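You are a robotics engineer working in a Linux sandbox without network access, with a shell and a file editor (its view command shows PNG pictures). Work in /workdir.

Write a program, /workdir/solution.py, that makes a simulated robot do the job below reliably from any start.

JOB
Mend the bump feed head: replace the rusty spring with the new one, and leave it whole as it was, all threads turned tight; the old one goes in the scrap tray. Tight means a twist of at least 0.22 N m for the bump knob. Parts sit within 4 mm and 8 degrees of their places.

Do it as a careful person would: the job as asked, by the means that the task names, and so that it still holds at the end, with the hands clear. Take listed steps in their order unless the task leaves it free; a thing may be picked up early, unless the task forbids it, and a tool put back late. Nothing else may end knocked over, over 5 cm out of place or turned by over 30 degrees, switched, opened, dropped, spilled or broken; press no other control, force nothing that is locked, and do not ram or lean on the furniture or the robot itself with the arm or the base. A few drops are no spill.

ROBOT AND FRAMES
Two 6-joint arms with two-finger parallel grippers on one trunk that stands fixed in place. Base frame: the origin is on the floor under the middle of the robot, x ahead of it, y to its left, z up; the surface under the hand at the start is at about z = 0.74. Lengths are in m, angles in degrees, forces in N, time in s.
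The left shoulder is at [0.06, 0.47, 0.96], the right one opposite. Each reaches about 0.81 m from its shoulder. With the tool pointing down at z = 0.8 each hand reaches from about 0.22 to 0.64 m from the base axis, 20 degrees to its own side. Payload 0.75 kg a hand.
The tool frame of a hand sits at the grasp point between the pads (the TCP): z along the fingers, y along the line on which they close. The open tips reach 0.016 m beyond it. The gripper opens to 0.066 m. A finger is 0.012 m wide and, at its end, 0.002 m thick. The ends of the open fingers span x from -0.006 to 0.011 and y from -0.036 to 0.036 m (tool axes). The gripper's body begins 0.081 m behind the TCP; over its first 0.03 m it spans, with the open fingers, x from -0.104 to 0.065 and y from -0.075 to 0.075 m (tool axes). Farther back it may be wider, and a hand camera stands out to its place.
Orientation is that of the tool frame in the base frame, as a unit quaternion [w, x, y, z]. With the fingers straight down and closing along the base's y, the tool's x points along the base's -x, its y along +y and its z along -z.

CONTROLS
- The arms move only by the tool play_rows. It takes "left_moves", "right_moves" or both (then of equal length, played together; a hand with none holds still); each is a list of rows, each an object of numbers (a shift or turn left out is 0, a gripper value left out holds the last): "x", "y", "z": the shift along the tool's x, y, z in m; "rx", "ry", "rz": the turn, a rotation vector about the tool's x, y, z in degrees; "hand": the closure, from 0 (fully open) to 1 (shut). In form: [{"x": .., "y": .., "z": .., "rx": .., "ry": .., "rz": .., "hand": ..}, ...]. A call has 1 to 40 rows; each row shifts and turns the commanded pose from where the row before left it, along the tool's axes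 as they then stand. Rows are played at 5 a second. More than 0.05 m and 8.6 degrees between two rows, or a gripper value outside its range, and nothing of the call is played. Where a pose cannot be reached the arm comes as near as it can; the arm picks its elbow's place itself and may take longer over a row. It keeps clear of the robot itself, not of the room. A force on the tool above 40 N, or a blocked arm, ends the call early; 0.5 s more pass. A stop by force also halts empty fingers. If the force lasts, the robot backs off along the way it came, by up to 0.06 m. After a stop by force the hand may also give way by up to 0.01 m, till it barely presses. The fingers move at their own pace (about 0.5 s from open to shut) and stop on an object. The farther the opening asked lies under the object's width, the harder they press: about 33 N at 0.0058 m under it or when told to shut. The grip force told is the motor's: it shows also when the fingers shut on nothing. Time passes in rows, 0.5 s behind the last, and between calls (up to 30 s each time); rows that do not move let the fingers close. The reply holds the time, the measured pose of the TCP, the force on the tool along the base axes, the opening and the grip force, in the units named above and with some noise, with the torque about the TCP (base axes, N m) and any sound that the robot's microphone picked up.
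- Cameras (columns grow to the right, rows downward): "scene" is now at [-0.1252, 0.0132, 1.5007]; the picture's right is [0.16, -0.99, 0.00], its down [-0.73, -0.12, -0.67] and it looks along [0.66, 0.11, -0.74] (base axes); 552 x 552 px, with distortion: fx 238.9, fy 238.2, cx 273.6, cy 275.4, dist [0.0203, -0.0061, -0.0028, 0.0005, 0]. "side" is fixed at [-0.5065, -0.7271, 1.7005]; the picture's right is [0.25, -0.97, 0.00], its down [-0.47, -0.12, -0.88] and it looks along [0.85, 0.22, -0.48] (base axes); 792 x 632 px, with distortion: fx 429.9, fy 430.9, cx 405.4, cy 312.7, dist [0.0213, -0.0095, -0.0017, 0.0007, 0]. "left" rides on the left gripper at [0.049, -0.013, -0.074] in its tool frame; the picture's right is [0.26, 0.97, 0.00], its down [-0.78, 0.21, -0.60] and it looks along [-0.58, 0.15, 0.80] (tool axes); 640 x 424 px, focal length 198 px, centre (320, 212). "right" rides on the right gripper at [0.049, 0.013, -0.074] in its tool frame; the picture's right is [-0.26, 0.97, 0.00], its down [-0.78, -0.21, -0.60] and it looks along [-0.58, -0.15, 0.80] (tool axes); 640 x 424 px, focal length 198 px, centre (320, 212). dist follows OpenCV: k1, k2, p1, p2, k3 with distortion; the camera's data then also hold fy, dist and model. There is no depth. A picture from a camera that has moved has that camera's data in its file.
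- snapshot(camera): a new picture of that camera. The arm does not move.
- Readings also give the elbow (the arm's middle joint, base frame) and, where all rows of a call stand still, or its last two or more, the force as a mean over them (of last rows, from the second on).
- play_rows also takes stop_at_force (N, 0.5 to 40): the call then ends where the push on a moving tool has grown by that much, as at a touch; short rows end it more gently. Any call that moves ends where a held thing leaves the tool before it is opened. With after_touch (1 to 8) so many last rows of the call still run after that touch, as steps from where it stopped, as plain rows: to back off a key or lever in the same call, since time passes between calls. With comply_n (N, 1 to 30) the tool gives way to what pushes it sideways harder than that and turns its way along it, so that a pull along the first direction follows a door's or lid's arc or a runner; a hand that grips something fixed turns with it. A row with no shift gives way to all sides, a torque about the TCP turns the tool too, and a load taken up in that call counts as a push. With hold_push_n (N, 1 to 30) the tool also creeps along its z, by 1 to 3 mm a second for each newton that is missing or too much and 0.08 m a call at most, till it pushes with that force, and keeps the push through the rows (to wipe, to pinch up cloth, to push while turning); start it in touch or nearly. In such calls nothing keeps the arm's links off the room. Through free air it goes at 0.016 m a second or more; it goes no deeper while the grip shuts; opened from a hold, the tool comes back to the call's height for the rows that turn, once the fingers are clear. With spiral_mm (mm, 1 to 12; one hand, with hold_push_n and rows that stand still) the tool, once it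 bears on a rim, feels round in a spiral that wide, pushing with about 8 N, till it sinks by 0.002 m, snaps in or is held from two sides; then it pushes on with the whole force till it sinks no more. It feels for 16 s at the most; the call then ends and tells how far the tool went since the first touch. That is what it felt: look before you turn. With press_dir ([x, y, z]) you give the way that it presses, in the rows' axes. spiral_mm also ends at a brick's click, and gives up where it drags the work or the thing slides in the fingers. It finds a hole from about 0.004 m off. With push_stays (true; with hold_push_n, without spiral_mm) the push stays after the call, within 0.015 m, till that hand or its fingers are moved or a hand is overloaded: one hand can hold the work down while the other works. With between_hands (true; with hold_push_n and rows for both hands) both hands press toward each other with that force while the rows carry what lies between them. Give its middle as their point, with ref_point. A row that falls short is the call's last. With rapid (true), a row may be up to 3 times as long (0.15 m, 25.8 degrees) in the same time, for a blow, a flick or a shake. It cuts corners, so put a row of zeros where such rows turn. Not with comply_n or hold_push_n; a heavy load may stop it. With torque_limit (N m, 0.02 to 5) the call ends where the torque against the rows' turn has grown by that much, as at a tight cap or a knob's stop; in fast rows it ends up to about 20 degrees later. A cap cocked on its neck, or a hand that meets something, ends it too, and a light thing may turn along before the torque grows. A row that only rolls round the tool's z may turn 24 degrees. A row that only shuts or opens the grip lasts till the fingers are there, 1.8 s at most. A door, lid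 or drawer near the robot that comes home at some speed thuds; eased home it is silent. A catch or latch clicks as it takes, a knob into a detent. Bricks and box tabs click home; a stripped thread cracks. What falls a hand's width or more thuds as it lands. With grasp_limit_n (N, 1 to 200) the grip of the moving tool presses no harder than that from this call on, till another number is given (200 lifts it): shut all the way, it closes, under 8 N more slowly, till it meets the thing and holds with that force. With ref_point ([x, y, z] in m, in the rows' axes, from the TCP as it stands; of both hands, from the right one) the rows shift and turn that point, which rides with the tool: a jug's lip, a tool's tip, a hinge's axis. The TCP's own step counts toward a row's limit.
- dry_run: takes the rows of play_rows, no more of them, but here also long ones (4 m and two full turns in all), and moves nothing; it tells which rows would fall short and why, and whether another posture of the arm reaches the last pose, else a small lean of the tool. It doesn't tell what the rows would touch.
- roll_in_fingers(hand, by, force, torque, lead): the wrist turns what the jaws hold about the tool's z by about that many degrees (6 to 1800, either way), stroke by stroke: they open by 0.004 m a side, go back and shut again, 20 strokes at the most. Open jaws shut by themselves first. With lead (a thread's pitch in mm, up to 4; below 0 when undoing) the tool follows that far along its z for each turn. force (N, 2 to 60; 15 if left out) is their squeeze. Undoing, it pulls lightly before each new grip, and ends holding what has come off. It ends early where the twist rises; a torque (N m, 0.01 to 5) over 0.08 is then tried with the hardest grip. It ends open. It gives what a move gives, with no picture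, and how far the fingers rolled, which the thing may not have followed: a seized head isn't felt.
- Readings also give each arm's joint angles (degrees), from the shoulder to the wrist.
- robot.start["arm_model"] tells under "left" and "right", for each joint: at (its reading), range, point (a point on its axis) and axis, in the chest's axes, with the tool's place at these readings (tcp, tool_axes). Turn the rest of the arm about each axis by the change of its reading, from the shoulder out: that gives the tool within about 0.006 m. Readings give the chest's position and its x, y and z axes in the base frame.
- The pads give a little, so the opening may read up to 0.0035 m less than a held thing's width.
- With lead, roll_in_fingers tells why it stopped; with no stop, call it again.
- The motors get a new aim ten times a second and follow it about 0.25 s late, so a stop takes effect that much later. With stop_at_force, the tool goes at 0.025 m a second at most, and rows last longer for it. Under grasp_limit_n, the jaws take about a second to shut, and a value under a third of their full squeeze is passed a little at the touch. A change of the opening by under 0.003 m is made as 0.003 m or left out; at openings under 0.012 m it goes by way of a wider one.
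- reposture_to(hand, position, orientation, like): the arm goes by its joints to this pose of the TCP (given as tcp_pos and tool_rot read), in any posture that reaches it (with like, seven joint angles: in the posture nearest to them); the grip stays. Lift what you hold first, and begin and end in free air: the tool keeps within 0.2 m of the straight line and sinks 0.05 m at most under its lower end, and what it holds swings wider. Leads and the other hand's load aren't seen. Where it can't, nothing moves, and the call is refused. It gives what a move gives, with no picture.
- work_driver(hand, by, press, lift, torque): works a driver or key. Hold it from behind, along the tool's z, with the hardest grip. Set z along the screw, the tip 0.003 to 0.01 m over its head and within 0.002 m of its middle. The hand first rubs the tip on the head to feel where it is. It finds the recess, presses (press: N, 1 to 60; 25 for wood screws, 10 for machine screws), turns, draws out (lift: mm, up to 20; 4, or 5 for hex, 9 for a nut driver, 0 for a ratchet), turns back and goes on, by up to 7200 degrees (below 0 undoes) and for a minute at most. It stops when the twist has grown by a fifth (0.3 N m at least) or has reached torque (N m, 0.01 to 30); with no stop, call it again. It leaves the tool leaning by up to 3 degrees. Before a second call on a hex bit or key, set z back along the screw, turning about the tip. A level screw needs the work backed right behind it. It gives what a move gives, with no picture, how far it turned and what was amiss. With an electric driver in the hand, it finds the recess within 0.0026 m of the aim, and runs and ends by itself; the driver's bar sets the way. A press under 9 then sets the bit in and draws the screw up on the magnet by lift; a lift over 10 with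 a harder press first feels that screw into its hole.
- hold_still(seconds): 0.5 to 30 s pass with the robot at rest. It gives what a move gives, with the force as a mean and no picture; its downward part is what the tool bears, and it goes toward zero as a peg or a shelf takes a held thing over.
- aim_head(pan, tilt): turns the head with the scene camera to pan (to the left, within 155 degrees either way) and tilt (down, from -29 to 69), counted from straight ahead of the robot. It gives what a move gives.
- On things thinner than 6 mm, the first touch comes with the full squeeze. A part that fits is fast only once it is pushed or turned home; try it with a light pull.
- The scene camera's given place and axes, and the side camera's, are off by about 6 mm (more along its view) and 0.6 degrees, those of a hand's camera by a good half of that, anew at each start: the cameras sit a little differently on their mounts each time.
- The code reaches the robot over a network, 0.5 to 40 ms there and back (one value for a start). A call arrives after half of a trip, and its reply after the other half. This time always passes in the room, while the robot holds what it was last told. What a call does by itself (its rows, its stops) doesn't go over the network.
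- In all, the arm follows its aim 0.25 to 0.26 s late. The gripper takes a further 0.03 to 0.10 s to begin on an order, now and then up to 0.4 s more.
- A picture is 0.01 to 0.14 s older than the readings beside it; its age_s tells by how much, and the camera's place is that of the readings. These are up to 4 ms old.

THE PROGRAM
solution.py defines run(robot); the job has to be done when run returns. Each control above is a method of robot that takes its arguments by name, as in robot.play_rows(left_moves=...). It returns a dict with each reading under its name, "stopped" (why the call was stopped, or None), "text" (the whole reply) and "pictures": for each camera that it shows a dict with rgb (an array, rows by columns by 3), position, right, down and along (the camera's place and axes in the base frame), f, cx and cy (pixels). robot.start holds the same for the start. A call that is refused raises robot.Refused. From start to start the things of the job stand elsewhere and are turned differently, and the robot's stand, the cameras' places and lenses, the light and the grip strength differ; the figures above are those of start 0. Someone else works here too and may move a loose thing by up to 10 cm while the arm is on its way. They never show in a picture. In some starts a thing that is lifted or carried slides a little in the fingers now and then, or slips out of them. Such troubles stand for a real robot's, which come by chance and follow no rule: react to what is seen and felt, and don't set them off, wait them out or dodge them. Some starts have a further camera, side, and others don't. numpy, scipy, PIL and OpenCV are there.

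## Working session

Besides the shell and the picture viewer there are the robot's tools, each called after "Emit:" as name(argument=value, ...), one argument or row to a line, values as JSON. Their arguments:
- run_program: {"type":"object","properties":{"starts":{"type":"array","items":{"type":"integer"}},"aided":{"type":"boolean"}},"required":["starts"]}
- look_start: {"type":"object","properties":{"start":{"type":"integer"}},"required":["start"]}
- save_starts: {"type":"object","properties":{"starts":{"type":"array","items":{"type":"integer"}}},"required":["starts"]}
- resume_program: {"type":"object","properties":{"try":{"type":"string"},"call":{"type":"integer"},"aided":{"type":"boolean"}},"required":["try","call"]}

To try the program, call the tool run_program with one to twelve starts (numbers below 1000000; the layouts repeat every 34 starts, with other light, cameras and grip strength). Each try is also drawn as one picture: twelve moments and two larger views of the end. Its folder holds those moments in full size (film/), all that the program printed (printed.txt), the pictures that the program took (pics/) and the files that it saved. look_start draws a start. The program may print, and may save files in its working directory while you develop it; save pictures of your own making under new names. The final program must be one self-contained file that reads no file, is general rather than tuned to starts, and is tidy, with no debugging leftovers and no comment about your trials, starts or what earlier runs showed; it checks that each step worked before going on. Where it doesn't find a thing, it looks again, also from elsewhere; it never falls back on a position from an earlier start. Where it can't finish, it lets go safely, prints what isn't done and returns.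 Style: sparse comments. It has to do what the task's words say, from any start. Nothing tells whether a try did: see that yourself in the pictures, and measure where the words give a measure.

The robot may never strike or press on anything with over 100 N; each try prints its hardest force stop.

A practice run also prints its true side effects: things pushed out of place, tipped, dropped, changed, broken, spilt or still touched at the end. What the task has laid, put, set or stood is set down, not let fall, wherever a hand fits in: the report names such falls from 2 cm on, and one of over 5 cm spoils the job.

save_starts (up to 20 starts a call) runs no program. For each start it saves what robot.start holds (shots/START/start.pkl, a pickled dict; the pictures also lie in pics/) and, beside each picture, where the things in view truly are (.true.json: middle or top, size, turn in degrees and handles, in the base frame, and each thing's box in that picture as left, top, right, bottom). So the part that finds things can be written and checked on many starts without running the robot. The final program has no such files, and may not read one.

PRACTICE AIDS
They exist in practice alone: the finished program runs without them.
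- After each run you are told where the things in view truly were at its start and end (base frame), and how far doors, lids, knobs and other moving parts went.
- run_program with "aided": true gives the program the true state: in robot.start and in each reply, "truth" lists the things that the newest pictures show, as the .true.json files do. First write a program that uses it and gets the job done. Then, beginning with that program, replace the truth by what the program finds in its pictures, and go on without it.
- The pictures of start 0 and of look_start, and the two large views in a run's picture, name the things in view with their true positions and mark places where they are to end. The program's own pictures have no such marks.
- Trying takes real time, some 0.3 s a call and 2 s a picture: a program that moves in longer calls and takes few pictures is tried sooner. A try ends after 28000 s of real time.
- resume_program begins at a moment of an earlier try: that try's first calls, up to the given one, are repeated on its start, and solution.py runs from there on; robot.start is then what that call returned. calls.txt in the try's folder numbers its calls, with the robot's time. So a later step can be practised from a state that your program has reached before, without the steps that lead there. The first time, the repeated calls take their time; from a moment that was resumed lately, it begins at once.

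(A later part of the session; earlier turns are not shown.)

```bash
cd /workdir && sed -n 780,1130p solution.py
```

```text
ENTRY = {'spring': 86, 'ring': 86, 'spool': 72, 'cover': 80.4, 'knob': STUD}
LEANS = (0, 12, -12, 24, 34)
HOVER = 45
STROKE = 160
PITCH = 1.35
THREAD = 98.5
# The twist asked for in N m, the wrist's own friction, and a margin.
TIGHT = 0.22 + 0.15 + 0.15


def nominal_grip(name, lean):
    """Where a standing part should lie in the tool frame."""
    pads = frame(UP * (GRIP[name] - 8) * MM, pointing(0, lean))
    return inverse(pads @ frame([-MM * (name != 'knob'), 0, -8 * MM]))


def opening(name):
    return min(OPEN, (WIDTH[name] + 18) * MM)


class Workshop:
    """The two arms, what is known of the things, and the skills of finding, taking and setting down."""

    def __init__(self, robot):
        self.robot, self.chart = robot, Chart()
        self.arms = [Arm(robot, side) for side in ('left', 'right')]
        self.main, self.parked = self.arms[0], set()
        self.head, self.stack, self.latched = None, list(STACK), True
        self.loose, self.lost, self.yaws = {}, {}, {}
        self.seated, self.swing = [], 0

    def other(self, arm):
        return self.arms[arm is self.arms[0]]

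    def seat(self, name):
        return raised(self.head, SEAT[name])

    def things(self, but=()):
        known = assembled(self.head, ['housing', *self.stack]) + list(self.loose.items())
        known += [(arm.held, arm.pose @ arm.grip) for arm in self.arms if arm.held]
        return [(name, T) for name, T in known if name not in but]

    def heights(self, *but):
        return self.chart.heights(self.things([*but, *(arm.held for arm in self.arms)]))

    def look(self, arm, chart=True):
        """Takes a picture, and corrects the arm's pose by what it shows of the head."""
        pic = arm.picture()
        self.register(arm, pic)
        if chart:
            self.chart.add(*plan_view(pic, 0, self.things()))
        return pic

    def register(self, arm, pic):
        fixed = ['housing'] + ['cover'] * self.latched
        for search in (0, 12):
            arm.locate(pic, assembled(self.head, fixed), self.things([*fixed, 'tray']), search)
            if pic.located:
                break

    def fit(self, pic, name, T, cov, search=0):
        """A part's pose in the picture, searched for within so many mm of T, and how well it fits."""
        others, middle = self.things([name, 'tray']), apply(T, UP * 10 * MM)
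        reach = min(20, int(np.ceil(search * MM * pic.f / norm(middle - pic.pose[:3, 3]))))
        fit = Fit(pic, lambda: pic.edges([(name, T)], others), middle, cov, reach)
        return fit.moved(T), fit.quality * min(1, fit.count / 35)

    def park(self, arm):
        if arm.side not in self.parked:
            self.go(arm, frame([0.28, 0.85 * arm.kin.shoulder[1], TABLE + 0.27], DOWN))
            self.parked.add(arm.side)

    def travel(self, arm, T):
        self.park(self.other(arm))
        self.parked.discard(arm.side)
        self.go(arm, T)

    def clear_height(self, grip=None):
        """The height of the TCP at which the hand, and what it holds, passes over the head."""
        top = SEAT['knob'] + 23 if 'knob' in self.stack else STUD
        return TABLE + (top + 18) * MM + max(16 * MM, 0 if grip is None else grip[2, 3])

    def go(self, arm, T):
        z = self.clear_height(arm.grip if arm.held else None)
        start, end = (frame([*P[:2, 3], max(z, P[2, 3])], P[:3, :3]) for P in (arm.pose, T))
        if norm(T[:2, 3] - start[:2, 3]) < 25 * MM and abs(heading(inverse(start) @ T @ frame(R=DOWN))) < 20:
            return arm.move(T)
        q = arm.posture(end)
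        swing = (0 if q is None else arm.kin.sense * q[5] / DEG) - arm.roll
        if abs(swing) > 80:
            arm.move(start)
            arm.spin(swing)
            start = arm.pose
        corners = [high for high, low in ((start, arm.pose), (end, T)) if high[2, 3] > low[2, 3] + 2 * MM]
        arm.move(*corners, T, step=0.04)

    def viewpoint(self, arm, point, height, swing=0):
        """A pose from which the hand's camera sees this point of the table."""
        out = point[:2] - arm.shoulder[:2]
        for lean in (0, 10, 20, 30):
            rise = TABLE + height * MM + WRIST * np.cos(lean * DEG) - arm.shoulder[2]
            reach = np.sqrt(0.565 ** 2 - rise ** 2) + WRIST * np.sin(lean * DEG)
            wanted = norm(out) - height * MM * np.tan((lean + 5) * DEG)
            if wanted < reach:
                break
        place = arm.shoulder[:2] + out / norm(out) * np.clip(wanted, 0.25, reach)
        return frame([*place, TABLE + height * MM], pointing(bearing(out), lean) @ yawed(-swing))

    def nearest_arm(self, point):
        return min(self.arms, key=lambda arm: arm.stretch(point))

    def find_head(self):
        """Roughly where the head stands."""
        found = [one for arm in self.arms for one in spot_head(arm.last_picture)]
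        for x, y in [(0.4, 0.1), (0.4, -0.1), (0.4, 0.3), (0.4, -0.3), (0.52, 0.15), (0.52, -0.15), (0.28, 0.01)]:
            if not found:
                arm = self.nearest_arm(np.array([x, y]))
                self.travel(arm, self.viewpoint(arm, np.array([x, y]), 290))
                found = spot_head(arm.picture())
        if not found:
            raise Failed('the head is not to be seen')
        return max(found, key=lambda one: one.quality).pose[:3, 3]

    def gauge(self, views):
        """Fixes the head's pose and corrects both arms by it. Its plate is nearly square, so the pictures vote."""
        found = sorted((one for pic in views for one in spot_head(pic)), key=lambda one: -one.quality)
        camps = [[one for one in found if abs(one.pose[:3, 0] @ T[:3, 0]) > 0.9] for _, T, _ in found]
        found = max(camps, key=lambda camp: sum(one.quality - 0.4 for one in camp), default=[])
        if len({views[one.pic] for one in found}) < 2:
            raise Failed('the head is not where it was seen')
        self.head = on_table(np.mean([one.pose[:2, 3] for one in found], 0), bearing(found[0].pose[:3, 0]))
        for arm in self.arms:
            pic, T, _ = next(one for one in found if views[one.pic] is arm)
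            T = T @ frame(R=yawed(180 * (T[:3, 0] @ self.head[:3, 0] < 0)))
            arm.origin = self.head[:3, 3]
            arm.locate(pic, assembled(self.head), shift=self.head @ inverse(T))
            if not pic.located:
                raise Failed('the head does not look as it should')
        for pic, arm in views.items():
            if not pic.located:
                self.register(arm, pic)

    def survey(self):
        """Finds the head, the tray, the new spring and the free room."""
        centre, views = self.find_head(), {}
        for arm in sorted(self.arms, key=lambda arm: -arm.stretch(centre)):
            for height, swing in ((260, 0), (230, 45), (230, -45)):
                self.travel(arm, self.viewpoint(arm, centre, height, swing + self.swing))
                views[arm.picture()] = arm
        self.gauge(views)
        centre, pics = self.head[:3, 3], [pic for pic in views if pic.located]
        self.main = self.nearest_arm(centre)
        missing = [name for name in ('tray', 'spring') if not self.spot(name, pics, centre, 0.45)]
        for pic in pics:
            self.chart.add(*plan_view(pic, 0, self.things()))
        for name in missing:
            if not self.search(name, centre, 0.5):
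                raise Failed(f'the {name} is not to be seen')

    def spot(self, name, pics, near, within):
        """Finds a loose thing by its tint and shape, and makes sure of a part by its outline."""
        known = self.things([name, 'tray'] if name == 'old spring' else [name])
        views = [plan_view(pic, LOOKS[name][1], known) for pic in pics]
        if name == 'tray':
            found = [one for view in views for one in candidates(name, *view, near, within, 0.65)]
        else:
            places = candidates(name, *blend(views), near, within)
            found = [self.make_out(name, pics, T[:3, 3]) for T, _ in places]
            if name in self.loose:
                T, quality = self.make_out(name, pics, self.loose[name][:3, 3])
                tinted = any(score > 0.4 and norm(P[:2, 3] - T[:2, 3]) < 9 * MM for P, score in places)
                found.append((T, max(quality, min(quality + 0.16 * tinted, 0.43))))
        T, quality = max(found, key=lambda one: one[1], default=(None, 0))
        sure = quality > (0.42 if 'spring' in name else 0.48)
        if sure:
            self.loose[name] = T
        return sure

    def make_out(self, name, pics, place):
        """The pose of a part that stands near place, and how well it fits most of the pictures."""
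        R = yawed(self.yaws.get(name, 0))
        fits = [self.fit(pic, name, frame(place, R), spread([4, 4, 1.5], 0.7), 10) for pic in pics]
        fits = sorted((one for one in fits if one[1] > 0), key=lambda one: one[1]) or fits
        T, quality = fits[len(fits) // 2]
        return frame(T[:3, 3], R), quality

    def search(self, name, near, within, views=7):
        """Looks for a thing from above, at one place after another."""
        offsets = [np.zeros(3), *(within * 0.55 * yawed(yaw)[:, 0] for yaw in (180, -90, 90, 0, -135, 135))]
        for offset in offsets[:views]:
            point = np.clip(near + offset, [0.25, -0.45, 0], [0.55, 0.45, 1])
            arm = self.nearest_arm(point)
            self.travel(arm, self.viewpoint(arm, point, 260))
            if self.spot(name, [self.look(arm)], near, within):
                return True
        return False

    def lose(self, name, place):
        self.lost[name] = place
        self.loose.pop(name, None)
        if name in self.stack:
            self.stack.remove(name)

    def see(self, arm, name):
        """Finds a loose thing anew; tells by how many mm it is off the place where it was taken to be."""
        was = self.loose[name][:3, 3]
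        if not self.spot(name, [self.look(arm)], was, 0.15):
            self.lose(name, was)
            raise Failed(f'the {name} is not where it was')
        return norm(self.loose[name][:2, 3] - was[:2]) / MM

    def stance(self, arm, name, place, grip, heights):
        """The tool's pose, clear of other things, for a part that stands at place and lies at grip in the hand."""
        base, points, options = frame(place) @ inverse(grip), hand_points(opening(name)), []
        natural = bearing(place - arm.shoulder) - heading(base)
        for swing in range(-90, 91, 15):
            T = twisted(base, np.r_[0, 0, 0, UP * (natural + swing) * DEG], place)
            options.append((abs(swing - self.swing) / 15 + max(0, overlap(heights, apply(T, points)) + 8), T))
        for cost, T in sorted(options, key=lambda option: option[0]):
            high = frame([*T[:2, 3], max(T[2, 3], self.clear_height(grip))], T[:3, :3])
            if arm.posture(high) is not None and arm.posture(T, opening(name)) is not None:
                return cost, T
        return np.inf, None

    def ways_to_take(self, name):
        """Each arm and lean that reaches a loose part, the easiest first."""
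        heights, place, ways = widened(self.heights(name)), self.loose[name][:3, 3], []
        for arm in self.arms:
            for lean in LEANS:
                cost, T = self.stance(arm, name, place, nominal_grip(name, lean), heights)
                if T is not None:
                    ways.append((cost + abs(lean) / 2 + 8 * (arm is not self.main or lean != 0), arm, lean, T))
        if not ways:
            raise Failed(f'the {name} is out of reach')
        return [way[1:] for way in sorted(ways, key=lambda way: way[0])]

    def take(self, name, suits=lambda arm, lean: True):
        """Picks a loose part up, if it can be in a way that suits; returns the arm and its lean."""
        for _ in range(6):
            ways = self.ways_to_take(name)
            arm, lean, T = next((way for way in ways if suits(*way[:2])), ways[0])
            reach = inverse(self.loose[name]) @ T
            self.travel(arm, raised(T, HOVER))
            if self.see(arm, name) > 12:
                continue
            was = self.loose[name]
            arm.set_gap(opening(name))
            arm.move(raised(was @ reach, 24), step=0.015)
            self.spot(name, [self.look(arm, chart=False)], was[:3, 3], 0.1)
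            part = self.loose[name]
            if norm(part[:2, 3] - was[:2, 3]) < 5 * MM:
                self.grasp(arm, name, part, part @ reach)
                arm.grip[1, 3] = 0
                del self.loose[name]
                return arm, lean
            arm.move(raised(arm.pose, 25))
        raise Failed(f'the {name} could not be taken')

    def grasp(self, arm, name, part, T):
        try:
            arm.move(raised(T, 6), T, step=0.01)
            arm.settle(T, 1.5)
            if arm.pose[2, 3] > T[2, 3] + 6 * MM:
                raise Failed(f'the fingers do not get round the {name}')
            self.close_on(arm, name, part)
        except Failed:
            self.lose(name, part[:3, 3])
            raise

    def close_on(self, arm, name, part, force=200):
        arm.set_gap(0, force)
        if not -6 < arm.gap / MM - WIDTH[name] < 2.5:
            raise Failed(f'the fingers did not close on the {name}')
        arm.held, arm.grip = name, inverse(arm.pose) @ part

    def check_grip(self, arm):
        """Finds how the part lies in the fingers: much as before, unless it has clearly slid."""
        pic, name, best = self.look(arm), arm.held, 0.35
        R, part = np.kron(np.eye(2), pic.tool[:3, :3]), pic.tool @ arm.grip
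        guesses = [(0, spread([2, 1, 2], 0.6), 2, 0), (0, spread([5, 1, 5], [1, 8, 1]), 8, 0.06)]
        # A spring's coils look alike at many heights.
        guesses += [(drop, spread([2, 1, 2.5], [0.6, 2, 0.6]), 3, 0.2 if 'spring' in name else 0.06)
                    for drop in range(4, 21, 4)]
        for drop, cov, search, doubt in guesses:
            T, quality = self.fit(pic, name, raised(part, -drop), R @ cov @ R.T, search)
            if quality - doubt > best:
                best, arm.grip = quality - doubt, inverse(pic.tool) @ T

    def foot(self, arm):
        """The height of the held part's foot over the table, in mm."""
        return ((arm.pose @ arm.grip)[2, 3] - TABLE) / MM

    def bears(self, arm, step, force, correction=np.zeros(6)):
        """One step down; tells whether the held part now bears on something."""
        sunk = -arm.step(-step, correction)
        return arm.force[2] > force + 6 * (sunk > 0.6 * step)

    def lower(self, arm, height, force=7):
        """Lowers the held part till it bears on something, which is expected at about this height."""
        while self.foot(arm) > height - 14 and arm.force[2] < force + 6:
            if self.bears(arm, np.clip(self.foot(arm) - height - 3, np.clip(5 * arm.give, 2, 4), 8), force):
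                break

    def release(self, arm):
        gap, arm.held = opening(arm.held) if arm.held else max(arm.gap + 18 * MM, 40 * MM), None
        arm.set_gap(gap)
        arm.move(raised(arm.pose, HOVER), step=0.015)

    def set_down(self, arm, T, wary=True):
        """Sets the held part down with the tool at T. A wary hand keeps it where it bears too early or too late."""
        name, height = arm.held, ((T @ arm.grip)[2, 3] - TABLE) / MM
        self.travel(arm, raised(T, 22))
        self.check_grip(arm)
        self.lower(arm, height)
        if abs(height - self.foot(arm)) > 5:
            self.check_grip(arm)
        if abs(height - self.foot(arm)) < 8:
            arm.correct_height((height - self.foot(arm)) * MM)
        elif wary:
            arm.goal = arm.q
            arm.step(HOVER)
            return False
        part = arm.pose @ arm.grip
        self.yaws[name] = bearing(part[:3, 0])
        self.loose[name] = frame([*part[:2, 3], TABLE + height * MM], yawed(self.yaws[name]))
        self.release(arm)
        self.see(arm, name)
        return True

    def put_aside(self, arm, taker):
        T = self.free_spot(arm, taker)
        if not self.set_down(arm, T):
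            self.chart.block((T @ arm.grip)[:3, 3], LOOKS[arm.held][0] + 10)
            self.check_grip(arm)
            self.set_down(arm, self.free_spot(arm, taker), wary=False)

    def free_spot(self, arm, taker):
        """The tool's pose for setting the held part down, where the taker can pick it up."""
        name, heights, centre = arm.held, self.heights(), self.head[:2, 3]
        toward = arm.shoulder[:2] - centre
        near = centre + 0.12 * toward / norm(toward) if taker is arm else np.array([0.33, 0.0])
        room, places = depth_in(heights == 0)[::4, ::4] - LOOKS[name][0], GRID[::4, ::4]
        lean = tilt(frame(R=DOWN) @ arm.grip)
        spare = [(0.575 + WRIST * np.sin(slant * DEG) - one.stretch(places)) / MM
                 for one, slant in ((arm, lean), (taker, 0))]
        cost = norm(places - near, axis=2) / MM + 6 * np.maximum(0, max(22, 55 - LOOKS[name][0]) - room)
        cost += 6 * np.maximum(0, 15 - spare[1]) + 4 * np.maximum(0, 225 - (places[..., 0] - arm.shoulder[0]) / MM)
        cost[(room < 12) | (spare[0] < 0)] = np.inf
        heights, options = widened(heights), []
        for index in np.argsort(cost, None)[:90:3]:
            if np.isfinite(cost.flat[index]):
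```

```bash
cd /workdir && sed -n 1130,1480p solution.py
```

```text
            if np.isfinite(cost.flat[index]):
                place = np.r_[places.reshape(-1, 2)[index], TABLE]
                setting, T = self.stance(arm, name, place, arm.grip, heights)
                taking = min(20, self.stance(taker, name, place, nominal_grip(name, 0), heights)[0])
                options.append((cost.flat[index] + 8 * (setting + taking), T))
                if max(setting, taking) < 3:
                    break
        cost, T = min(options, key=lambda option: option[0], default=(0, None))
        if T is None:
            raise Failed(f'there is no room for the {name}')
        return T


class Repair(Workshop):
    """The work on the head itself."""

    def over_head(self, arm, height):
        """The tool's pose that has the held part upright on the head's axis, its foot at this height."""
        part = arm.pose @ arm.grip
        axis = np.cross(part[:3, 2], UP)
        upright = turn(axis / (norm(axis) + 1e-12) * tilt(part) * DEG)
        return frame(raised(self.head, height)[:3, 3], upright @ part[:3, :3]) @ inverse(arm.grip)

    def off_axis(self, arm):
        return difference(self.over_head(arm, self.foot(arm)), arm.pose)

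    def head_stance(self, name):
        grip = nominal_grip(name, 0)
        yaw = bearing(self.head[:3, 3] - self.main.shoulder) + self.swing
        return frame(self.seat(name)[:3, 3], yawed(yaw)) @ inverse(grip)

    def on_arbor(self, pic, name):
        """A part's pose on the head's axis, seated or caught higher up, or None."""
        T, quality = self.fit(pic, name, self.seat(name), spread([1.5, 1.5, 2.5], 3))
        if quality < 0.6:
            caught = max((self.fit(pic, name, raised(self.head, height), spread([2, 2, 4], 15), 4)
                          for height in np.arange(SEAT[name] + 6, STUD, 6)), key=lambda one: one[1])
            if caught[1] > quality + 0.15 or quality < 0.4:
                T, quality = caught
        return T if quality > 0.4 and norm(T[:2, 3] - self.head[:2, 3]) < 8 * MM else None

    def inspect(self, name):
        T = self.head_stance(name)
        self.travel(self.main, raised(T, max(35, (self.clear_height() - T[2, 3]) / MM)))
        return self.on_arbor(self.look(self.main), name)

    def draw(self, name):
        """Takes the topmost part out of the head."""
        arm, part, seat = self.main, self.inspect(name), self.seat(name)
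        if part is None:
            if name not in ('knob', 'cover'):
                self.lose(name, seat[:3, 3])
            raise Failed(f'the {name} is not to be seen in the head')
        if part[2, 3] - seat[2, 3] < 4 * MM:
            part = seat
        T = frame(apply(part, UP * 5 * MM) - apply(seat, UP * 5 * MM)) @ self.head_stance(name)
        arm.set_gap(opening(name))
        arm.move(raised(T, 18), step=0.015)
        self.grasp(arm, name, part, T)
        if name == 'knob':
            self.unscrew(arm)
        elif name == 'cover':
            self.latched = False
            if not self.pull(arm, 32):
                raise Failed('the cover does not come off')
        self.stack.remove(name)
        self.lift_out(arm)

    def take_off(self, name):
        if name in self.stack:
            self.draw(name)
            self.check_grip(self.main)
            if name == 'old spring':
                self.discard(self.main)
            else:
                self.put_aside(self.main, self.main)

    def lift_out(self, arm):
        """Draws the held part straight up till it is clear of the stud."""
        arm.goal, step, height = arm.q, 6, STUD + 10
        while self.foot(arm) < height:
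            arm.step(min(step, height + 4 - self.foot(arm)), 0.5 * self.off_axis(arm) * (np.arange(6) < 2))
            if arm.force[2] < -16:
                self.stack.append(arm.held)
                raise Failed(f'the {arm.held} is stuck')
            step *= 1.6

    def pull(self, arm, force):
        """Pulls on the held part till the reading shows this force; tells whether it came free."""
        risen = 0.0
        while risen < 3.5:
            if arm.force[2] < -force:
                return False
            risen += arm.step(np.clip(4 * arm.give, 1.5, 4))
        return True

    def regrip(self, arm, roll, height, force=200):
        """Opens, turns the hand back to this roll and takes the knob again, its foot at this height."""
        place, arm.held = raised(self.head, height + GRIP['knob'])[:3, 3], None
        arm.set_gap(OPEN)
        if norm(arm.pose[:2, 3] - place[:2]) > 5 * MM:
            arm.move(frame(place, pointing(heading(arm.pose))))
        arm.spin(roll - arm.roll)
        arm.settle(frame(place, pointing(heading(arm.pose))), 2)
        self.close_on(arm, 'knob', raised(self.head, height), force)

    def unscrew(self, arm):
        height = self.foot(arm)
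        for _ in range(16):
            rise = PITCH * (STROKE - arm.roll) / 360
            arm.spin(STROKE - arm.roll, rise)
            height = min(height + rise, THREAD)
            if height > THREAD - 4 and self.pull(arm, 9):
                return
            self.regrip(arm, -STROKE, height)
        raise Failed('the knob does not come off')

    def tray_stance(self, arm, grip):
        heights, tray = widened(self.heights('tray', 'old spring')), self.loose['tray']
        places = [apply(tray, np.array([x, y, 4]) * MM) for x in (0, -14, 14, -27, 27) for y in (0, -12, 12)]
        for place in sorted(places, key=lambda place: norm(place - tray[:3, 3])):
            if arm.stretch(place) < 0.6 + WRIST * np.sin(tilt(frame(R=DOWN) @ grip) * DEG):
                cost, T = self.stance(arm, 'old spring', place, grip, heights)
                if cost < 12:
                    return T
        return None

    def in_tray(self):
        offset = apply(inverse(self.loose['tray']), self.loose['old spring'][:3, 3])
        return all(abs(offset[:2]) < (TRAY[:2] - 10) * MM)

    def discard(self, arm):
        """Sets the old spring into the tray, or where the other arm can take it on."""
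        for _ in range(4):
            T = self.tray_stance(arm, arm.grip)
            if T is None:
                break
            self.travel(arm, frame([*T[:2, 3], self.clear_height(arm.grip)], T[:3, :3]))
            if self.see(arm, 'tray') < 10:
                T = self.tray_stance(arm, arm.grip)
                if T is not None and self.set_down(arm, T):
                    return
        self.put_aside(arm, self.nearest_arm(self.loose['tray'][:3, 3]))

    def scrap(self, name):
        def reaches_tray(arm, lean):
            return self.tray_stance(arm, nominal_grip(name, lean)) is not None

        self.take_off(name)
        for _ in range(5):
            place = self.loose['tray'][:3, 3]
            arm = self.nearest_arm(place)
            self.travel(arm, self.viewpoint(arm, place, 200))
            if self.in_tray():
                self.see(arm, name)
            self.see(arm, 'tray')
            if self.in_tray():
                return
            self.discard(self.take(name, reaches_tray)[0])
        raise Failed('the old spring is not in the tray')

    def fetch(self, name):
        """Gets a loose part into the main hand, by way of a nearer spot if need be."""
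        for count in range(5):
            arm, lean = self.take(name, lambda arm, lean: arm is self.main or count % 2 == 0)
            if arm is self.main and lean == 0:
                return
            self.put_aside(arm, self.main)
        raise Failed(f'the {name} cannot be brought to the head')

    def steer(self, arm, height, aside=np.zeros(6)):
        """Lowers the held part in short steps, edging it onto the head's axis; tells whether nothing stopped it."""
        entry = ENTRY[arm.held]
        while self.foot(arm) > height + 1.5:
            error = self.off_axis(arm) + aside
            gain = 0.7 * (norm(error[:2]) > 0.5 * MM and self.foot(arm) > entry)
            if self.bears(arm, np.clip(self.foot(arm) - max(height, entry + 4), 2.5, 5), TOUCH, gain * error):
                return False
        return True

    def wriggle(self, arm):
        """Twists a part that has caught on an edge; tells whether it slid on."""
        for degrees in (-22, 22):
            arm.spin(degrees)
        return arm.force[2] < TOUCH

    def thread_on(self, arm):
        """Lowers the held part over the stud to its place. Where it catches, it is tried a little to one side."""
        name, entry = arm.held, ENTRY[arm.held]
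        rest = {'knob': THREAD, 'cover': SEAT['cover'] + 3}.get(name, SEAT[name])
        force, leeway = (7, 1.7) if name == 'knob' else (9, 4.5)
        for peck in range(10):
            self.lift_out(arm)
            self.check_grip(arm)
            arm.move(self.over_head(arm, STUD + 16))
            self.steer(arm, entry + 13)
            self.check_grip(arm)
            aside = np.r_[yawed(137 * peck)[:, 0] * 0.35 * MM * np.sqrt(peck), 0, 0, 0]
            if self.steer(arm, entry - 4.5, aside) or self.wriggle(arm):
                self.lower(arm, rest, force)
                if self.foot(arm) > rest + 4.5 and self.wriggle(arm):
                    self.lower(arm, rest, force)
            if self.foot(arm) < rest + leeway:
                return
        self.seated = self.seated[:-1]
        raise Failed(f'the {name} does not go on')

    def put_on(self, name):
        arm = self.main
        if name in self.stack:
            self.draw(name)
        else:
            self.fetch(name)
        T = self.seat(name) @ inverse(arm.grip)
        if name in ('spring', 'knob') or arm.posture(T) is None or abs(arm.posture(T)[5]) > 140 * DEG:
            T = self.head_stance(name)
        self.travel(arm, raised(T, STUD + 18 - SEAT[name]))
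        if name == 'knob':
            arm.spin(STROKE - arm.roll)
        self.thread_on(arm)
        if name == 'knob':
            self.screw_on(arm)
        else:
            if name == 'cover':
                self.press_home(arm)
            self.stack.append(name)
        self.release(arm)
        if name == 'knob':
            arm.spin(-arm.roll)
        part = self.on_arbor(self.look(arm), name)
        if part is None or part[2, 3] - self.seat(name)[2, 3] > (3 if name in ('cover', 'knob') else 4.5) * MM:
            raise Failed(f'the {name} is not seated')
        self.latched = 'cover' in self.stack
        self.seated.append(name)

    def build(self, *names):
        """Puts the parts on in their order. One on which the next would not go is put on anew."""
        for name in names[len(self.seated):]:
            self.put_on(name)

    def press_home(self, arm):
        while arm.force[2] < 36 and self.foot(arm) > SEAT['cover'] - 8:
            arm.step(-3 * arm.give)
            if arm.heard('snap', 'click'):
                return
        arm.ease()
        if self.pull(arm, 8):
            raise Failed('the cover does not click home')

    def screw_on(self, arm):
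        """Runs the knob down with a soft grip, which slips at its seat, and then turns it tight slowly."""
        height = THREAD
        for stroke in range(16):
            start = arm.roll
            free = arm.spin(-STROKE - start, PITCH * (-STROKE - start) / 360, torque_limit=0.12)
            height = max(height + PITCH * (arm.roll - start) / 360, SEAT['knob'])
            if stroke == 0:
                if self.pull(arm, 9):
                    raise Failed('the thread has not caught')
                self.stack.append('knob')
            elif not free or height == SEAT['knob']:
                self.regrip(arm, 0, height)
                if self.tighten(arm):
                    return
            self.regrip(arm, STROKE, height, 10)
        raise Failed('the knob does not get tight')

    def tighten(self, arm):
        twist = 0.0
        for _ in range(24):
            arm.spin(-np.clip(2.5 * (TIGHT - twist), 0.5, 1))
            twist = arm.value('ft_torque')[2]
            if twist > TIGHT:
                return True
        return False

    def empty_hands(self):
        for arm in self.arms:
            if arm.dropped:
                self.lose(arm.dropped, (arm.pose @ arm.grip)[:3, 3])
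            if arm.held and arm.held not in self.stack:
                if norm(self.off_axis(arm)[:2]) < 15 * MM:
                    self.lift_out(arm)
                self.check_grip(arm)
                self.put_aside(arm, self.main)
            elif arm.held or arm.dropped or arm.pose[2, 3] < self.clear_height():
                arm.dropped = None
                self.release(arm)

    def retrieve(self, name, place):
        """Finds a thing that has fallen or been moved: on the table, or back on the arbor."""
        if not self.search(name, place, 0.2, views=1):
            over_arbor = name != 'tray' and 'knob' not in self.stack and norm(place[:2] - self.head[:2, 3]) < 0.12
            if over_arbor and self.inspect(name) is not None:
                self.stack.append(name)
            elif not self.search(name, place, 0.35):
                raise Failed(f'the {name} is not to be seen')
        del self.lost[name]

    def withdraw(self):
        for arm in self.arms:
            self.park(arm)

    def attempt(self, step, *names):
        """Does a step, putting things in order and starting it afresh after each mishap."""
        for count in range(8):
            self.swing = (0, 0, 25, -25)[count % 4]
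            try:
                if count or any(arm.held for arm in self.arms):
                    self.empty_hands()
                for name in [*names, *['tray'] * ('old spring' in names)]:
                    if name in self.lost:
                        self.retrieve(name, self.lost[name])
                return step(*names)
            except (Failed, self.robot.Refused) as trouble:
                last = trouble
        raise Failed(last)

    def steps(self):
        return [('finding the things', self.survey, ()),
                *((f'taking the {name} out', self.take_off, (name,)) for name in reversed(STACK)),
                ('scrapping the old spring', self.scrap, ('old spring',)),
                *((f'putting the {name} in', self.build, REBUILT[:i + 1]) for i, name in enumerate(REBUILT)),
                ('checking the scrap tray', self.scrap, ('old spring',))]


def run(robot):
    job = Repair(robot)
    steps = job.steps()
    while steps:
        what, step, names = steps[0]
        try:
            job.attempt(step, *names)
        except Failed as trouble:
            print(f'Trouble in {what}: {trouble}.')
            # The head can be rebuilt all the same, and the last step tries the scrapping again.
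            if step != job.scrap or len(steps) == 1:
                break
        del steps[0]
    try:
        job.attempt(job.withdraw)
    except Failed as trouble:
        print(f'The hands are not clear: {trouble}.')
    print(f'Not done: {", ".join(what for what, _, _ in steps)}.' if steps else 'The head is mended.')
```

Emit:
run_program(
  starts=[134,135,136,137,138,139,140,141,142,143,144,145],
)

```text
start 134: the program ran to its end; ended at 516 s after 389 calls; force stops 0; side effects: none; picture: runs/032_start134/film.png
truly, at the start (base frame, m): new spring middle [0.285, -0.01, 0.753], turned -165.0 degrees; wound spool middle [0.37, 0.13, 0.805], turned -90.0 degrees; head cover middle [0.37, 0.13, 0.812], turned -90.0 degrees; bump knob middle [0.37, 0.13, 0.841], turned -90.0 degrees; scrap tray top [0.39, -0.12, 0.744], turned -90.0 degrees; scrap tray middle [0.39, -0.12, 0.751], turned -90.0 degrees; leaflet middle [0.638, 0.068, 0.873], turned -100.0 degrees
truly, at the end (base frame, m): head cover middle [0.37, 0.13, 0.812], turned -90.0 degrees; bump knob middle [0.37, 0.13, 0.841], turned 123.0 degrees; rusty spring middle [0.392, -0.116, 0.757], turned -113.0 degrees; scrap tray top [0.39, -0.12, 0.744], turned -90.0 degrees; scrap tray middle [0.39, -0.12, 0.751], turned -90.0 degrees; hose coupler middle [0.22, 0.725, 0.765], turned -90.0 degrees; nozzle cap middle [0.295, 0.75, 0.748], turned -90.0 degrees
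The head is mended.

start 135: the program ran to its end; ended at 486 s after 368 calls; force stops 0; side effects: none; picture: runs/032_start135/film.png
truly, at the start (base frame, m): new spring middle [0.364, 0.372, 0.753], turned 26.0 degrees; head cover middle [0.37, 0.23, 0.812], turned -90.0 degrees; bump knob middle [0.37, 0.23, 0.841], turned -90.0 degrees; scrap tray top [0.314, 0.037, 0.744], turned -82.0 degrees; scrap tray middle [0.314, 0.037, 0.751], turned -82.0 degrees; leaflet middle [0.651, 0.219, 0.873], turned -85.0 degrees
truly, at the end (base frame, m): wound spool middle [0.37, 0.23, 0.805], turned -88.0 degrees; head cover middle [0.37, 0.23, 0.812], turned -91.0 degrees; bump knob middle [0.37, 0.23, 0.841], turned 99.0 degrees; rusty spring middle [0.315, 0.035, 0.757], turned -108.0 degrees; scrap tray top [0.314, 0.037, 0.744], turned -82.0 degrees; scrap tray middle [0.314, 0.037, 0.751], turned -82.0 degrees; leaflet middle [0.651, 0.219, 0.873], turned -85.0 degrees
The head is mended.

start 136: the program ran to its end; ended at 526 s after 386 calls; force stops 0; side effects: none; picture: runs/032_start136/film.png
truly, at the start (base frame, m): new spring middle [0.308, 0.045, 0.753], turned 14.0 degrees; wound spool middle [0.42, 0.08, 0.805], turned -90.0 degrees; head cover middle [0.42, 0.08, 0.812], turned -90.0 degrees; bump knob middle [0.42, 0.08, 0.841], turned -90.0 degrees; scrap tray top [0.44, -0.17, 0.744], turned -90.0 degrees; scrap tray middle [0.44, -0.17, 0.751], turned -90.0 degrees; leaflet middle [0.634, 0.031, 0.873], turned -99.0 degrees
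truly, at the end (base frame, m): head cover middle [0.42, 0.08, 0.812], turned -89.0 degrees; bump knob middle [0.42, 0.08, 0.841], turned 156.0 degrees; rusty spring middle [0.441, -0.169, 0.757], turned -127.0 degrees; scrap tray top [0.44, -0.17, 0.744], turned -90.0 degrees; hose coupler middle [0.27, 0.675, 0.765], turned -90.0 degrees; scrap tray middle [0.44, -0.17, 0.751], turned -90.0 degrees; nozzle cap middle [0.345, 0.7, 0.748], turned -90.0 degrees
The head is mended.

start 137: the program ran to its end; ended at 536 s after 414 calls; force stops 0; side effects: none; picture: runs/032_start137/film.png
truly, at the start (base frame, m): new spring middle [0.324, 0.281, 0.753], turned 113.0 degrees; head cover middle [0.37, 0.18, 0.812], turned -90.0 degrees; bump knob middle [0.37, 0.18, 0.841], turned -90.0 degrees; scrap tray top [0.39, -0.07, 0.744], turned -90.0 degrees; scrap tray middle [0.39, -0.07, 0.751], turned -90.0 degrees; leaflet middle [0.643, 0.121, 0.873], turned -90.0 degrees
truly, at the end (base frame, m): new spring middle [0.372, 0.179, 0.787], turned 60.0 degrees; head cover middle [0.37, 0.18, 0.812], turned -92.0 degrees; bump knob middle [0.37, 0.18, 0.841], turned 118.0 degrees; rusty spring middle [0.393, -0.069, 0.757], turned -77.0 degrees; scrap tray top [0.39, -0.07, 0.744], turned -90.0 degrees; scrap tray middle [0.39, -0.07, 0.751], turned -90.0 degrees
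The head is mended.

start 138: the program ran to its end; ended at 569 s after 419 calls; force stops 0; side effects: none; picture: runs/032_start138/film.png
truly, at the start (base frame, m): new spring middle [0.315, -0.104, 0.753], turned -65.0 degrees; head cover middle [0.47, 0.08, 0.812], turned -90.0 degrees; bump knob middle [0.47, 0.08, 0.841], turned -90.0 degrees; scrap tray top [0.495, -0.05, 0.744], turned -19.0 degrees; scrap tray middle [0.495, -0.05, 0.751], turned -19.0 degrees; leaflet middle [0.701, -0.025, 0.873], turned -86.0 degrees
truly, at the end (base frame, m): new spring middle [0.471, 0.08, 0.787], turned -41.0 degrees; head cover middle [0.47, 0.08, 0.812], turned -90.0 degrees; bump knob middle [0.47, 0.08, 0.841], turned 118.0 degrees; rusty spring middle [0.468, -0.049, 0.757], turned -122.0 degrees; scrap tray top [0.495, -0.05, 0.744], turned -19.0 degrees; hose coupler middle [0.32, 0.675, 0.765], turned -90.0 degrees; nozzle cap middle [0.395, 0.7, 0.748], turned -90.0 degrees
The head is mended.

start 139: the program ran to its end; ended at 531 s after 398 calls; force stops 0; side effects: none; picture: runs/032_start139/film.png
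truly, at the start (base frame, m): new spring middle [0.448, -0.006, 0.753], turned 73.0 degrees; head cover middle [0.37, 0.08, 0.812], turned -90.0 degrees; bump knob middle [0.37, 0.08, 0.841], turned -90.0 degrees; scrap tray top [0.39, -0.17, 0.744], turned -90.0 degrees; scrap tray middle [0.39, -0.17, 0.751], turned -90.0 degrees; leaflet middle [0.616, 0.011, 0.873], turned -100.0 degrees
truly, at the end (base frame, m): new spring middle [0.371, 0.079, 0.787], turned 86.0 degrees; head cover middle [0.37, 0.08, 0.812], turned -90.0 degrees; bump knob middle [0.37, 0.08, 0.841], turned 129.0 degrees; rusty spring middle [0.392, -0.168, 0.757], turned -126.0 degrees; scrap tray top [0.39, -0.17, 0.744], turned -90.0 degrees; scrap tray middle [0.39, -0.17, 0.751], turned -90.0 degrees; hose coupler middle [0.22, 0.675, 0.765], turned -90.0 degrees; nozzle cap middle [0.295, 0.7, 0.748], turned -90.0 degrees
The head is mended.

start 140: the program ran to its end; ended at 535 s after 391 calls; force stops 0; side effects: none; picture: runs/032_start140/film.png
truly, at the start (base frame, m): new spring middle [0.369, 0.234, 0.753], turned -176.0 degrees; head cover middle [0.47, 0.13, 0.812], turned -90.0 degrees; bump knob middle [0.47, 0.13, 0.841], turned -90.0 degrees; scrap tray top [0.49, -0.12, 0.744], turned -90.0 degrees; scrap tray middle [0.49, -0.12, 0.751], turned -90.0 degrees; leaflet middle [0.724, 0.1, 0.873], turned -94.0 degrees
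truly, at the end (base frame, m): head cover middle [0.47, 0.13, 0.812], turned -91.0 degrees; bump knob middle [0.47, 0.13, 0.841], turned 109.0 degrees; rusty spring middle [0.491, -0.12, 0.757], turned -130.0 degrees; scrap tray top [0.49, -0.12, 0.744], turned -90.0 degrees; hose coupler middle [0.32, 0.725, 0.765], turned -90.0 degrees; scrap tray middle [0.49, -0.12, 0.751], turned -90.0 degrees; nozzle cap middle [0.395, 0.75, 0.748], turned -90.0 degrees
The head is mended.

start 141: the program ran to its end; ended at 520 s after 396 calls; force stops 0; side effects: none; picture: runs/032_start141/film.png
truly, at the start (base frame, m): new spring middle [0.312, 0.134, 0.753], turned 141.0 degrees; head cover middle [0.42, 0.23, 0.812], turned -90.0 degrees; bump knob middle [0.42, 0.23, 0.841], turned -90.0 degrees; scrap tray top [0.44, -0.02, 0.744], turned -90.0 degrees; scrap tray middle [0.44, -0.02, 0.751], turned -90.0 degrees; leaflet middle [0.67, 0.33, 0.873], turned -75.0 degrees
truly, at the end (base frame, m): head cover middle [0.42, 0.23, 0.812], turned -89.0 degrees; bump knob middle [0.42, 0.23, 0.841], turned 119.0 degrees; rusty spring middle [0.43, -0.017, 0.757], turned -118.0 degrees; scrap tray top [0.44, -0.02, 0.744], turned -90.0 degrees; leaflet middle [0.67, 0.33, 0.873], turned -75.0 degrees
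The head is mended.

start 142: the program ran to its end; ended at 525 s after 396 calls; force stops 0; side effects: none; picture: runs/032_start142/film.png
truly, at the start (base frame, m): new spring middle [0.294, 0.148, 0.753], turned -173.0 degrees; head cover middle [0.42, 0.18, 0.812], turned -90.0 degrees; bump knob middle [0.42, 0.18, 0.841], turned -90.0 degrees; scrap tray top [0.44, -0.07, 0.744], turned -90.0 degrees; scrap tray middle [0.44, -0.07, 0.751], turned -90.0 degrees; leaflet middle [0.676, 0.13, 0.873], turned -102.0 degrees
truly, at the end (base frame, m): new spring middle [0.422, 0.18, 0.787], turned -160.0 degrees; head cover middle [0.42, 0.18, 0.812], turned -90.0 degrees; bump knob middle [0.42, 0.18, 0.841], turned 97.0 degrees; rusty spring middle [0.441, -0.067, 0.757], turned -124.0 degrees; scrap tray top [0.44, -0.07, 0.744], turned -90.0 degrees; scrap tray middle [0.44, -0.07, 0.751], turned -90.0 degrees
The head is mended.

start 143: the program ran to its end; ended at 524 s after 388 calls; force stops 0; side effects: none; picture: runs/032_start143/film.png
truly, at the start (base frame, m): new spring middle [0.485, 0.02, 0.753], turned -45.0 degrees; head cover middle [0.42, 0.13, 0.812], turned -90.0 degrees; bump knob middle [0.42, 0.13, 0.841], turned -90.0 degrees; scrap tray top [0.347, -0.063, 0.744], turned -110.0 degrees; scrap tray middle [0.347, -0.063, 0.751], turned -110.0 degrees; leaflet middle [0.685, 0.227, 0.873], turned -98.0 degrees
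truly, at the end (base frame, m): head cover middle [0.42, 0.13, 0.812], turned -91.0 degrees; bump knob middle [0.42, 0.13, 0.841], turned 120.0 degrees; rusty spring middle [0.349, -0.034, 0.757], turned -136.0 degrees; scrap tray top [0.347, -0.063, 0.744], turned -110.0 degrees; hose coupler middle [0.27, 0.725, 0.765], turned -90.0 degrees; scrap tray middle [0.347, -0.063, 0.751], turned -110.0 degrees; nozzle cap middle [0.345, 0.75, 0.748], turned -90.0 degrees
The head is mended.

start 144: the program ran to its end; ended at 557 s after 420 calls; force stops 0; side effects: none; picture: runs/032_start144/film.png
truly, at the start (base frame, m): new spring middle [0.366, -0.085, 0.753], turned -67.0 degrees; wound spool middle [0.42, 0.03, 0.805], turned -90.0 degrees; head cover middle [0.42, 0.03, 0.812], turned -90.0 degrees; bump knob middle [0.42, 0.03, 0.841], turned -90.0 degrees; scrap tray top [0.44, -0.22, 0.744], turned -90.0 degrees; scrap tray middle [0.44, -0.22, 0.751], turned -90.0 degrees; leaflet middle [0.672, 0.096, 0.873], turned -74.0 degrees
truly, at the end (base frame, m): new spring middle [0.42, 0.03, 0.787], turned -41.0 degrees; head cover middle [0.42, 0.03, 0.812], turned -89.0 degrees; bump knob middle [0.42, 0.03, 0.841], turned 119.0 degrees; rusty spring middle [0.441, -0.217, 0.757], turned -132.0 degrees; scrap tray top [0.44, -0.22, 0.744], turned -90.0 degrees; hose coupler middle [0.27, 0.625, 0.765], turned -90.0 degrees; nozzle cap middle [0.345, 0.65, 0.748], turned -90.0 degrees; scrap tray middle [0.44, -0.22, 0.751], turned -90.0 degrees
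The head is mended.

start 145: the program ran to its end; ended at 532 s after 401 calls; force stops 0; side effects: none; picture: runs/032_start145/film.png
truly, at the start (base frame, m): new spring middle [0.31, 0.118, 0.753], turned -150.0 degrees; head cover middle [0.42, 0.08, 0.812], turned -90.0 degrees; bump knob middle [0.42, 0.08, 0.841], turned -90.0 degrees; scrap tray top [0.44, -0.17, 0.744], turned -90.0 degrees; scrap tray middle [0.44, -0.17, 0.751], turned -90.0 degrees; leaflet middle [0.67, 0.0, 0.873], turned -88.0 degrees
truly, at the end (base frame, m): head cover middle [0.42, 0.08, 0.812], turned -90.0 degrees; bump knob middle [0.42, 0.08, 0.841], turned 118.0 degrees; rusty spring middle [0.441, -0.168, 0.757], turned -125.0 degrees; scrap tray top [0.44, -0.17, 0.744], turned -90.0 degrees; hose coupler middle [0.27, 0.675, 0.765], turned -90.0 degrees; scrap tray middle [0.44, -0.17, 0.751], turned -90.0 degrees; nozzle cap middle [0.345, 0.7, 0.748], turned -90.0 degrees
The head is mended.
```

View /workdir/runs/032_start136/film.png

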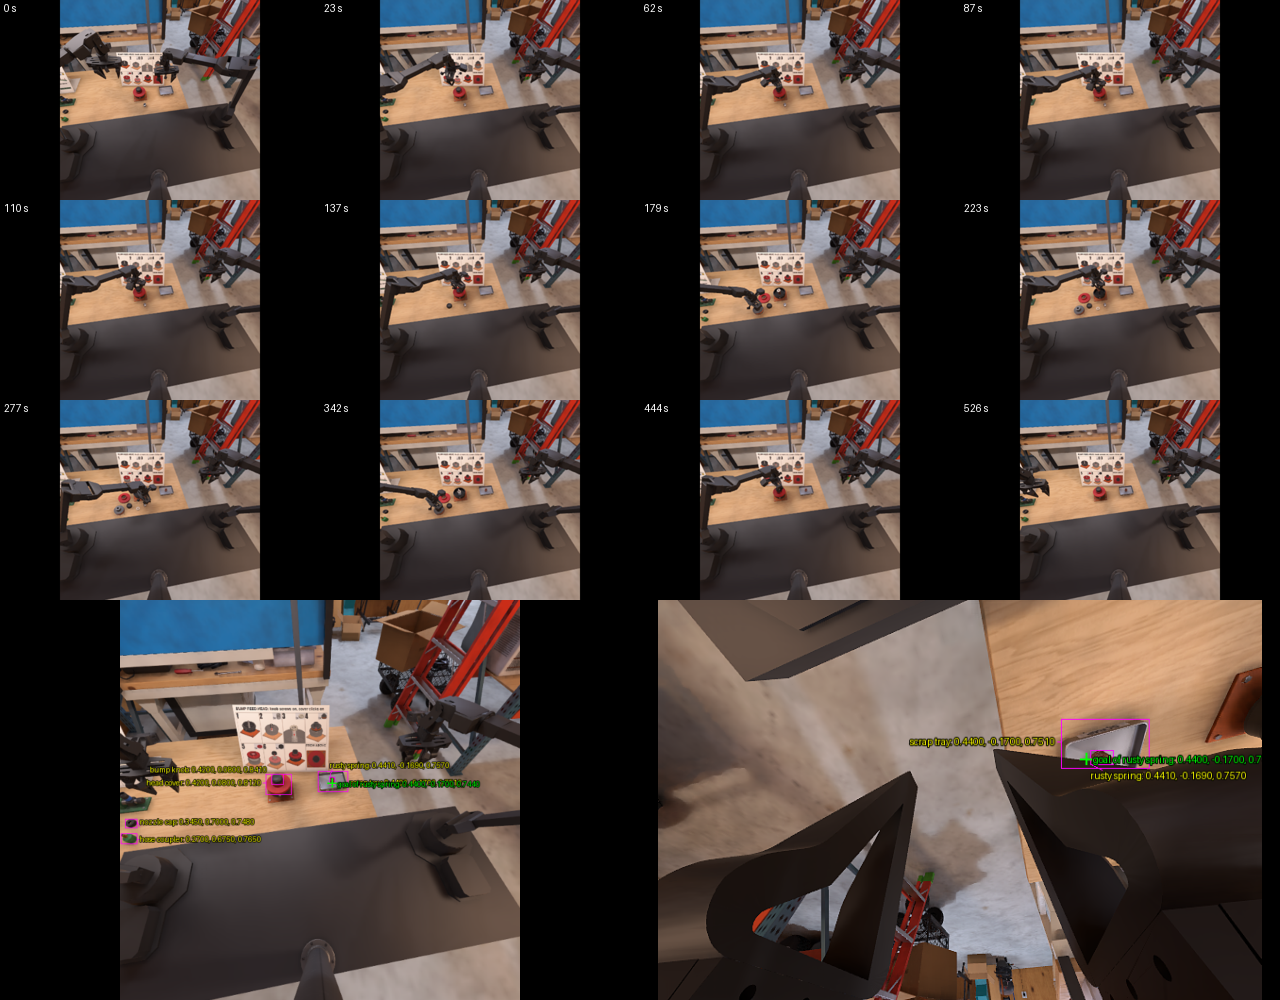

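```bash
cd /workdir; cp solution.py bak/031/solution_final.py; ls runs/032_start136 runs/032_start136/film; head -c 1500 runs/032_start136/calls.txt; echo ...; tail -n 30 runs/032_start136/calls.txt | cut -c1-220
```

```text
runs/032_start136:
calls.txt
film
film.png
pics
printed.txt
solution.py

runs/032_start136/film:
00_0s.png
01_23s.png
02_62s.png
03_87s.png
04_110s.png
05_137s.png
06_179s.png
07_223s.png
08_277s.png
09_342s.png
10_444s.png
11_526s.png
1 4.4 s play_rows
2 7.0 s play_rows
3 7.0 s snapshot
4 9.2 s play_rows
5 9.2 s snapshot
6 10.0 s play_rows
7 11.3 s play_rows
8 12.2 s play_rows
9 12.3 s snapshot
10 15.4 s play_rows
11 18.1 s play_rows
12 18.1 s snapshot
13 20.3 s play_rows
14 20.3 s snapshot
15 21.1 s play_rows
16 22.4 s play_rows
17 23.1 s play_rows
18 23.2 s snapshot
19 35.8 s play_rows
20 35.8 s snapshot
21 36.8 s play_rows
22 38.2 s play_rows
23 39.3 s play_rows
24 41.0 s play_rows
25 42.9 s play_rows
26 44.0 s play_rows
27 47.4 s play_rows
28 49.0 s play_rows
29 52.4 s play_rows
30 53.5 s play_rows
31 56.8 s play_rows
32 58.5 s play_rows
33 61.8 s play_rows
34 63.0 s play_rows
35 66.3 s play_rows
36 67.9 s play_rows
37 71.3 s play_rows
38 72.4 s play_rows
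39 75.8 s play_rows
40 77.5 s play_rows
41 80.8 s play_rows
42 81.9 s play_rows
43 85.3 s play_rows
44 87.0 s play_rows
45 90.3 s play_rows
46 91.1 s play_rows
47 91.8 s play_rows
48 92.6 s play_rows
49 93.7 s play_rows
50 97.1 s play_rows
51 97.9 s play_rows
52 99.5 s play_rows
53 102.9 s play_rows
54 103.6 s play_rows
55 104.7 s play_rows
56 108.1 s play_rows
57 109.7 s play_rows
58 113.0 s play_rows
59 113.9 s play_rows
60 114.6 s play_rows
61 115.6 s play_rows
62 116.7 s play_rows
63 116.8 s snapshot
64 117.7 s play_rows
65 119.6 s play_rows
66 122.2 s play_rows
67 122.2 s snapshot
68 123.5 s play_rows
69 124.6 s play_rows
70 125.4 s play_rows
71 126.1 s play_rows
72 126.9 s play_rows
73 128.0 s play_rows
74 129.5 s play_rows
75 129.6 s snapshot
7...
357 469.9 s play_rows
358 472.4 s play_rows
359 478.8 s play_rows
360 479.9 s play_rows
361 483.2 s play_rows
362 484.2 s play_rows
363 486.7 s play_rows
364 492.1 s play_rows
365 493.2 s play_rows
366 496.5 s play_rows
367 497.5 s play_rows
368 499.8 s play_rows
369 504.9 s play_rows
370 506.0 s play_rows
371 507.4 s play_rows
372 508.3 s play_rows
373 509.1 s play_rows
374 510.7 s play_rows
375 511.4 s play_rows
376 512.2 s play_rows
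377 512.9 s play_rows
378 514.1 s play_rows
379 515.8 s play_rows
380 516.5 s play_rows
381 516.6 s snapshot
382 519.6 s play_rows
383 522.0 s play_rows
384 522.0 s snapshot
385 522.3 s snapshot
386 525.9 s play_rows
```

```bash
cd /workdir && ls runs/032_start136/pics | head -100 | tr '\n' ' '; cat mk.py; python3 - <<'E'
import glob,cv2,numpy as np
tiles=[]
for s in range(134,146):
    fs=sorted(glob.glob(f'runs/032_start{s}/pics/*.png')+glob.glob(f'runs/032_start{s}/pics/*.jpg'))
    print(s,len(fs),[f.split('/')[-1] for f in fs[-4:]])
E
```

```text
000_left.json 000_left.png 000_right.json 000_right.png 000_scene.json 000_scene.png 000_side.json 000_side.png 004_right.json 004_right.png 006_right.json 006_right.png 011_right.json 011_right.png 015_left.json 015_left.png 017_left.json 017_left.png 022_left.json 022_left.png 025_left.json 025_left.png 081_left.json 081_left.png 086_left.json 086_left.png 095_left.json 095_left.png 097_left.json 097_left.png 112_left.json 112_left.png 114_left.json 114_left.png 124_left.json 124_left.png 127_left.json 127_left.png 139_left.json 139_left.png 142_left.json 142_left.png 149_left.json 149_left.png 152_left.json 152_left.png 163_left.json 163_left.png 165_left.json 165_left.png 171_left.json 171_left.png 174_left.json 174_left.png 185_left.json 185_left.png 187_left.json 187_left.png 196_left.json 196_left.png 199_right.json 199_right.png 201_right.json 201_right.png 205_right.json 205_right.png 209_right.json 209_right.png 211_right.json 211_right.png 220_right.json 220_right.png 222_right.json 222_right.png 223_right.json 223_right.png 226_left.json 226_left.png 230_left.json 230_left.png 234_left.json 234_left.png 239_left.json 239_left.png 258_left.json 258_left.png 261_left.json 261_left.png 264_left.json 264_left.png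 268_left.json 268_left.png 274_left.json 274_left.png 287_left.json 287_left.png 289_left.json 289_left.png 292_left.json 292_left.png import sys,cv2,numpy as np,os
# usage: mk.py out ncols scale [crop=x0,y0,x1,y1] [rot] files...
out,nc,sc=sys.argv[1],int(sys.argv[2]),float(sys.argv[3])
fs=sys.argv[4:]; crop=None; rot=False
while fs[0].startswith('crop=') or fs[0]=='rot':
    if fs[0]=='rot': rot=True
    else: crop=[int(a) for a in fs[0][5:].split(',')]
    fs=fs[1:]
ims=[]
for f in fs:
    im=cv2.imread(f)
    if crop: im=im[crop[1]:crop[3],crop[0]:crop[2]]
    if rot: im=im[::-1,::-1].copy()
    im=cv2.resize(im,None,fx=sc,fy=sc,interpolation=cv2.INTER_CUBIC if sc>1 else cv2.INTER_AREA)
    cv2.putText(im,os.path.basename(f)[:-4],(4,16),0,0.55,(0,255,255),2)
    ims.append(im)
H=max(i.shape[0] for i in ims); W=max(i.shape[1] for i in ims)
ims=[cv2.copyMakeBorder(i,0,H-i.shape[0],0,W-i.shape[1],cv2.BORDER_CONSTANT) for i in ims]
while len(ims)%nc: ims.append(np.zeros_like(ims[0]))
cv2.imwrite(out,np.vstack([np.hstack(ims[i:i+nc]) for i in range(0,len(ims),nc)]))
134 64 ['377_left.png', '427_left.png', '431_right.png', '432_right.png']
135 60 ['352_left.png', '405_left.png', '408_left.png', '409_left.png']
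136 65 ['375_left.png', '426_left.png', '429_right.png', '430_right.png']
137 69 ['401_left.png', '454_left.png', '457_right.png', '458_right.png']
138 71 ['408_left.png', '461_left.png', '464_right.png', '465_right.png']
139 69 ['386_left.png', '437_left.png', '440_right.png', '441_right.png']
140 65 ['377_left.png', '431_left.png', '434_right.png', '435_right.png']
141 65 ['383_left.png', '436_left.png', '439_right.png', '440_right.png']
142 65 ['380_left.png', '436_left.png', '439_right.png', '440_right.png']
143 66 ['376_left.png', '426_left.png', '429_right.png', '430_right.png']
144 69 ['408_left.png', '460_left.png', '464_right.png', '465_right.png']
145 67 ['388_left.png', '439_left.png', '442_right.png', '443_right.png']
```

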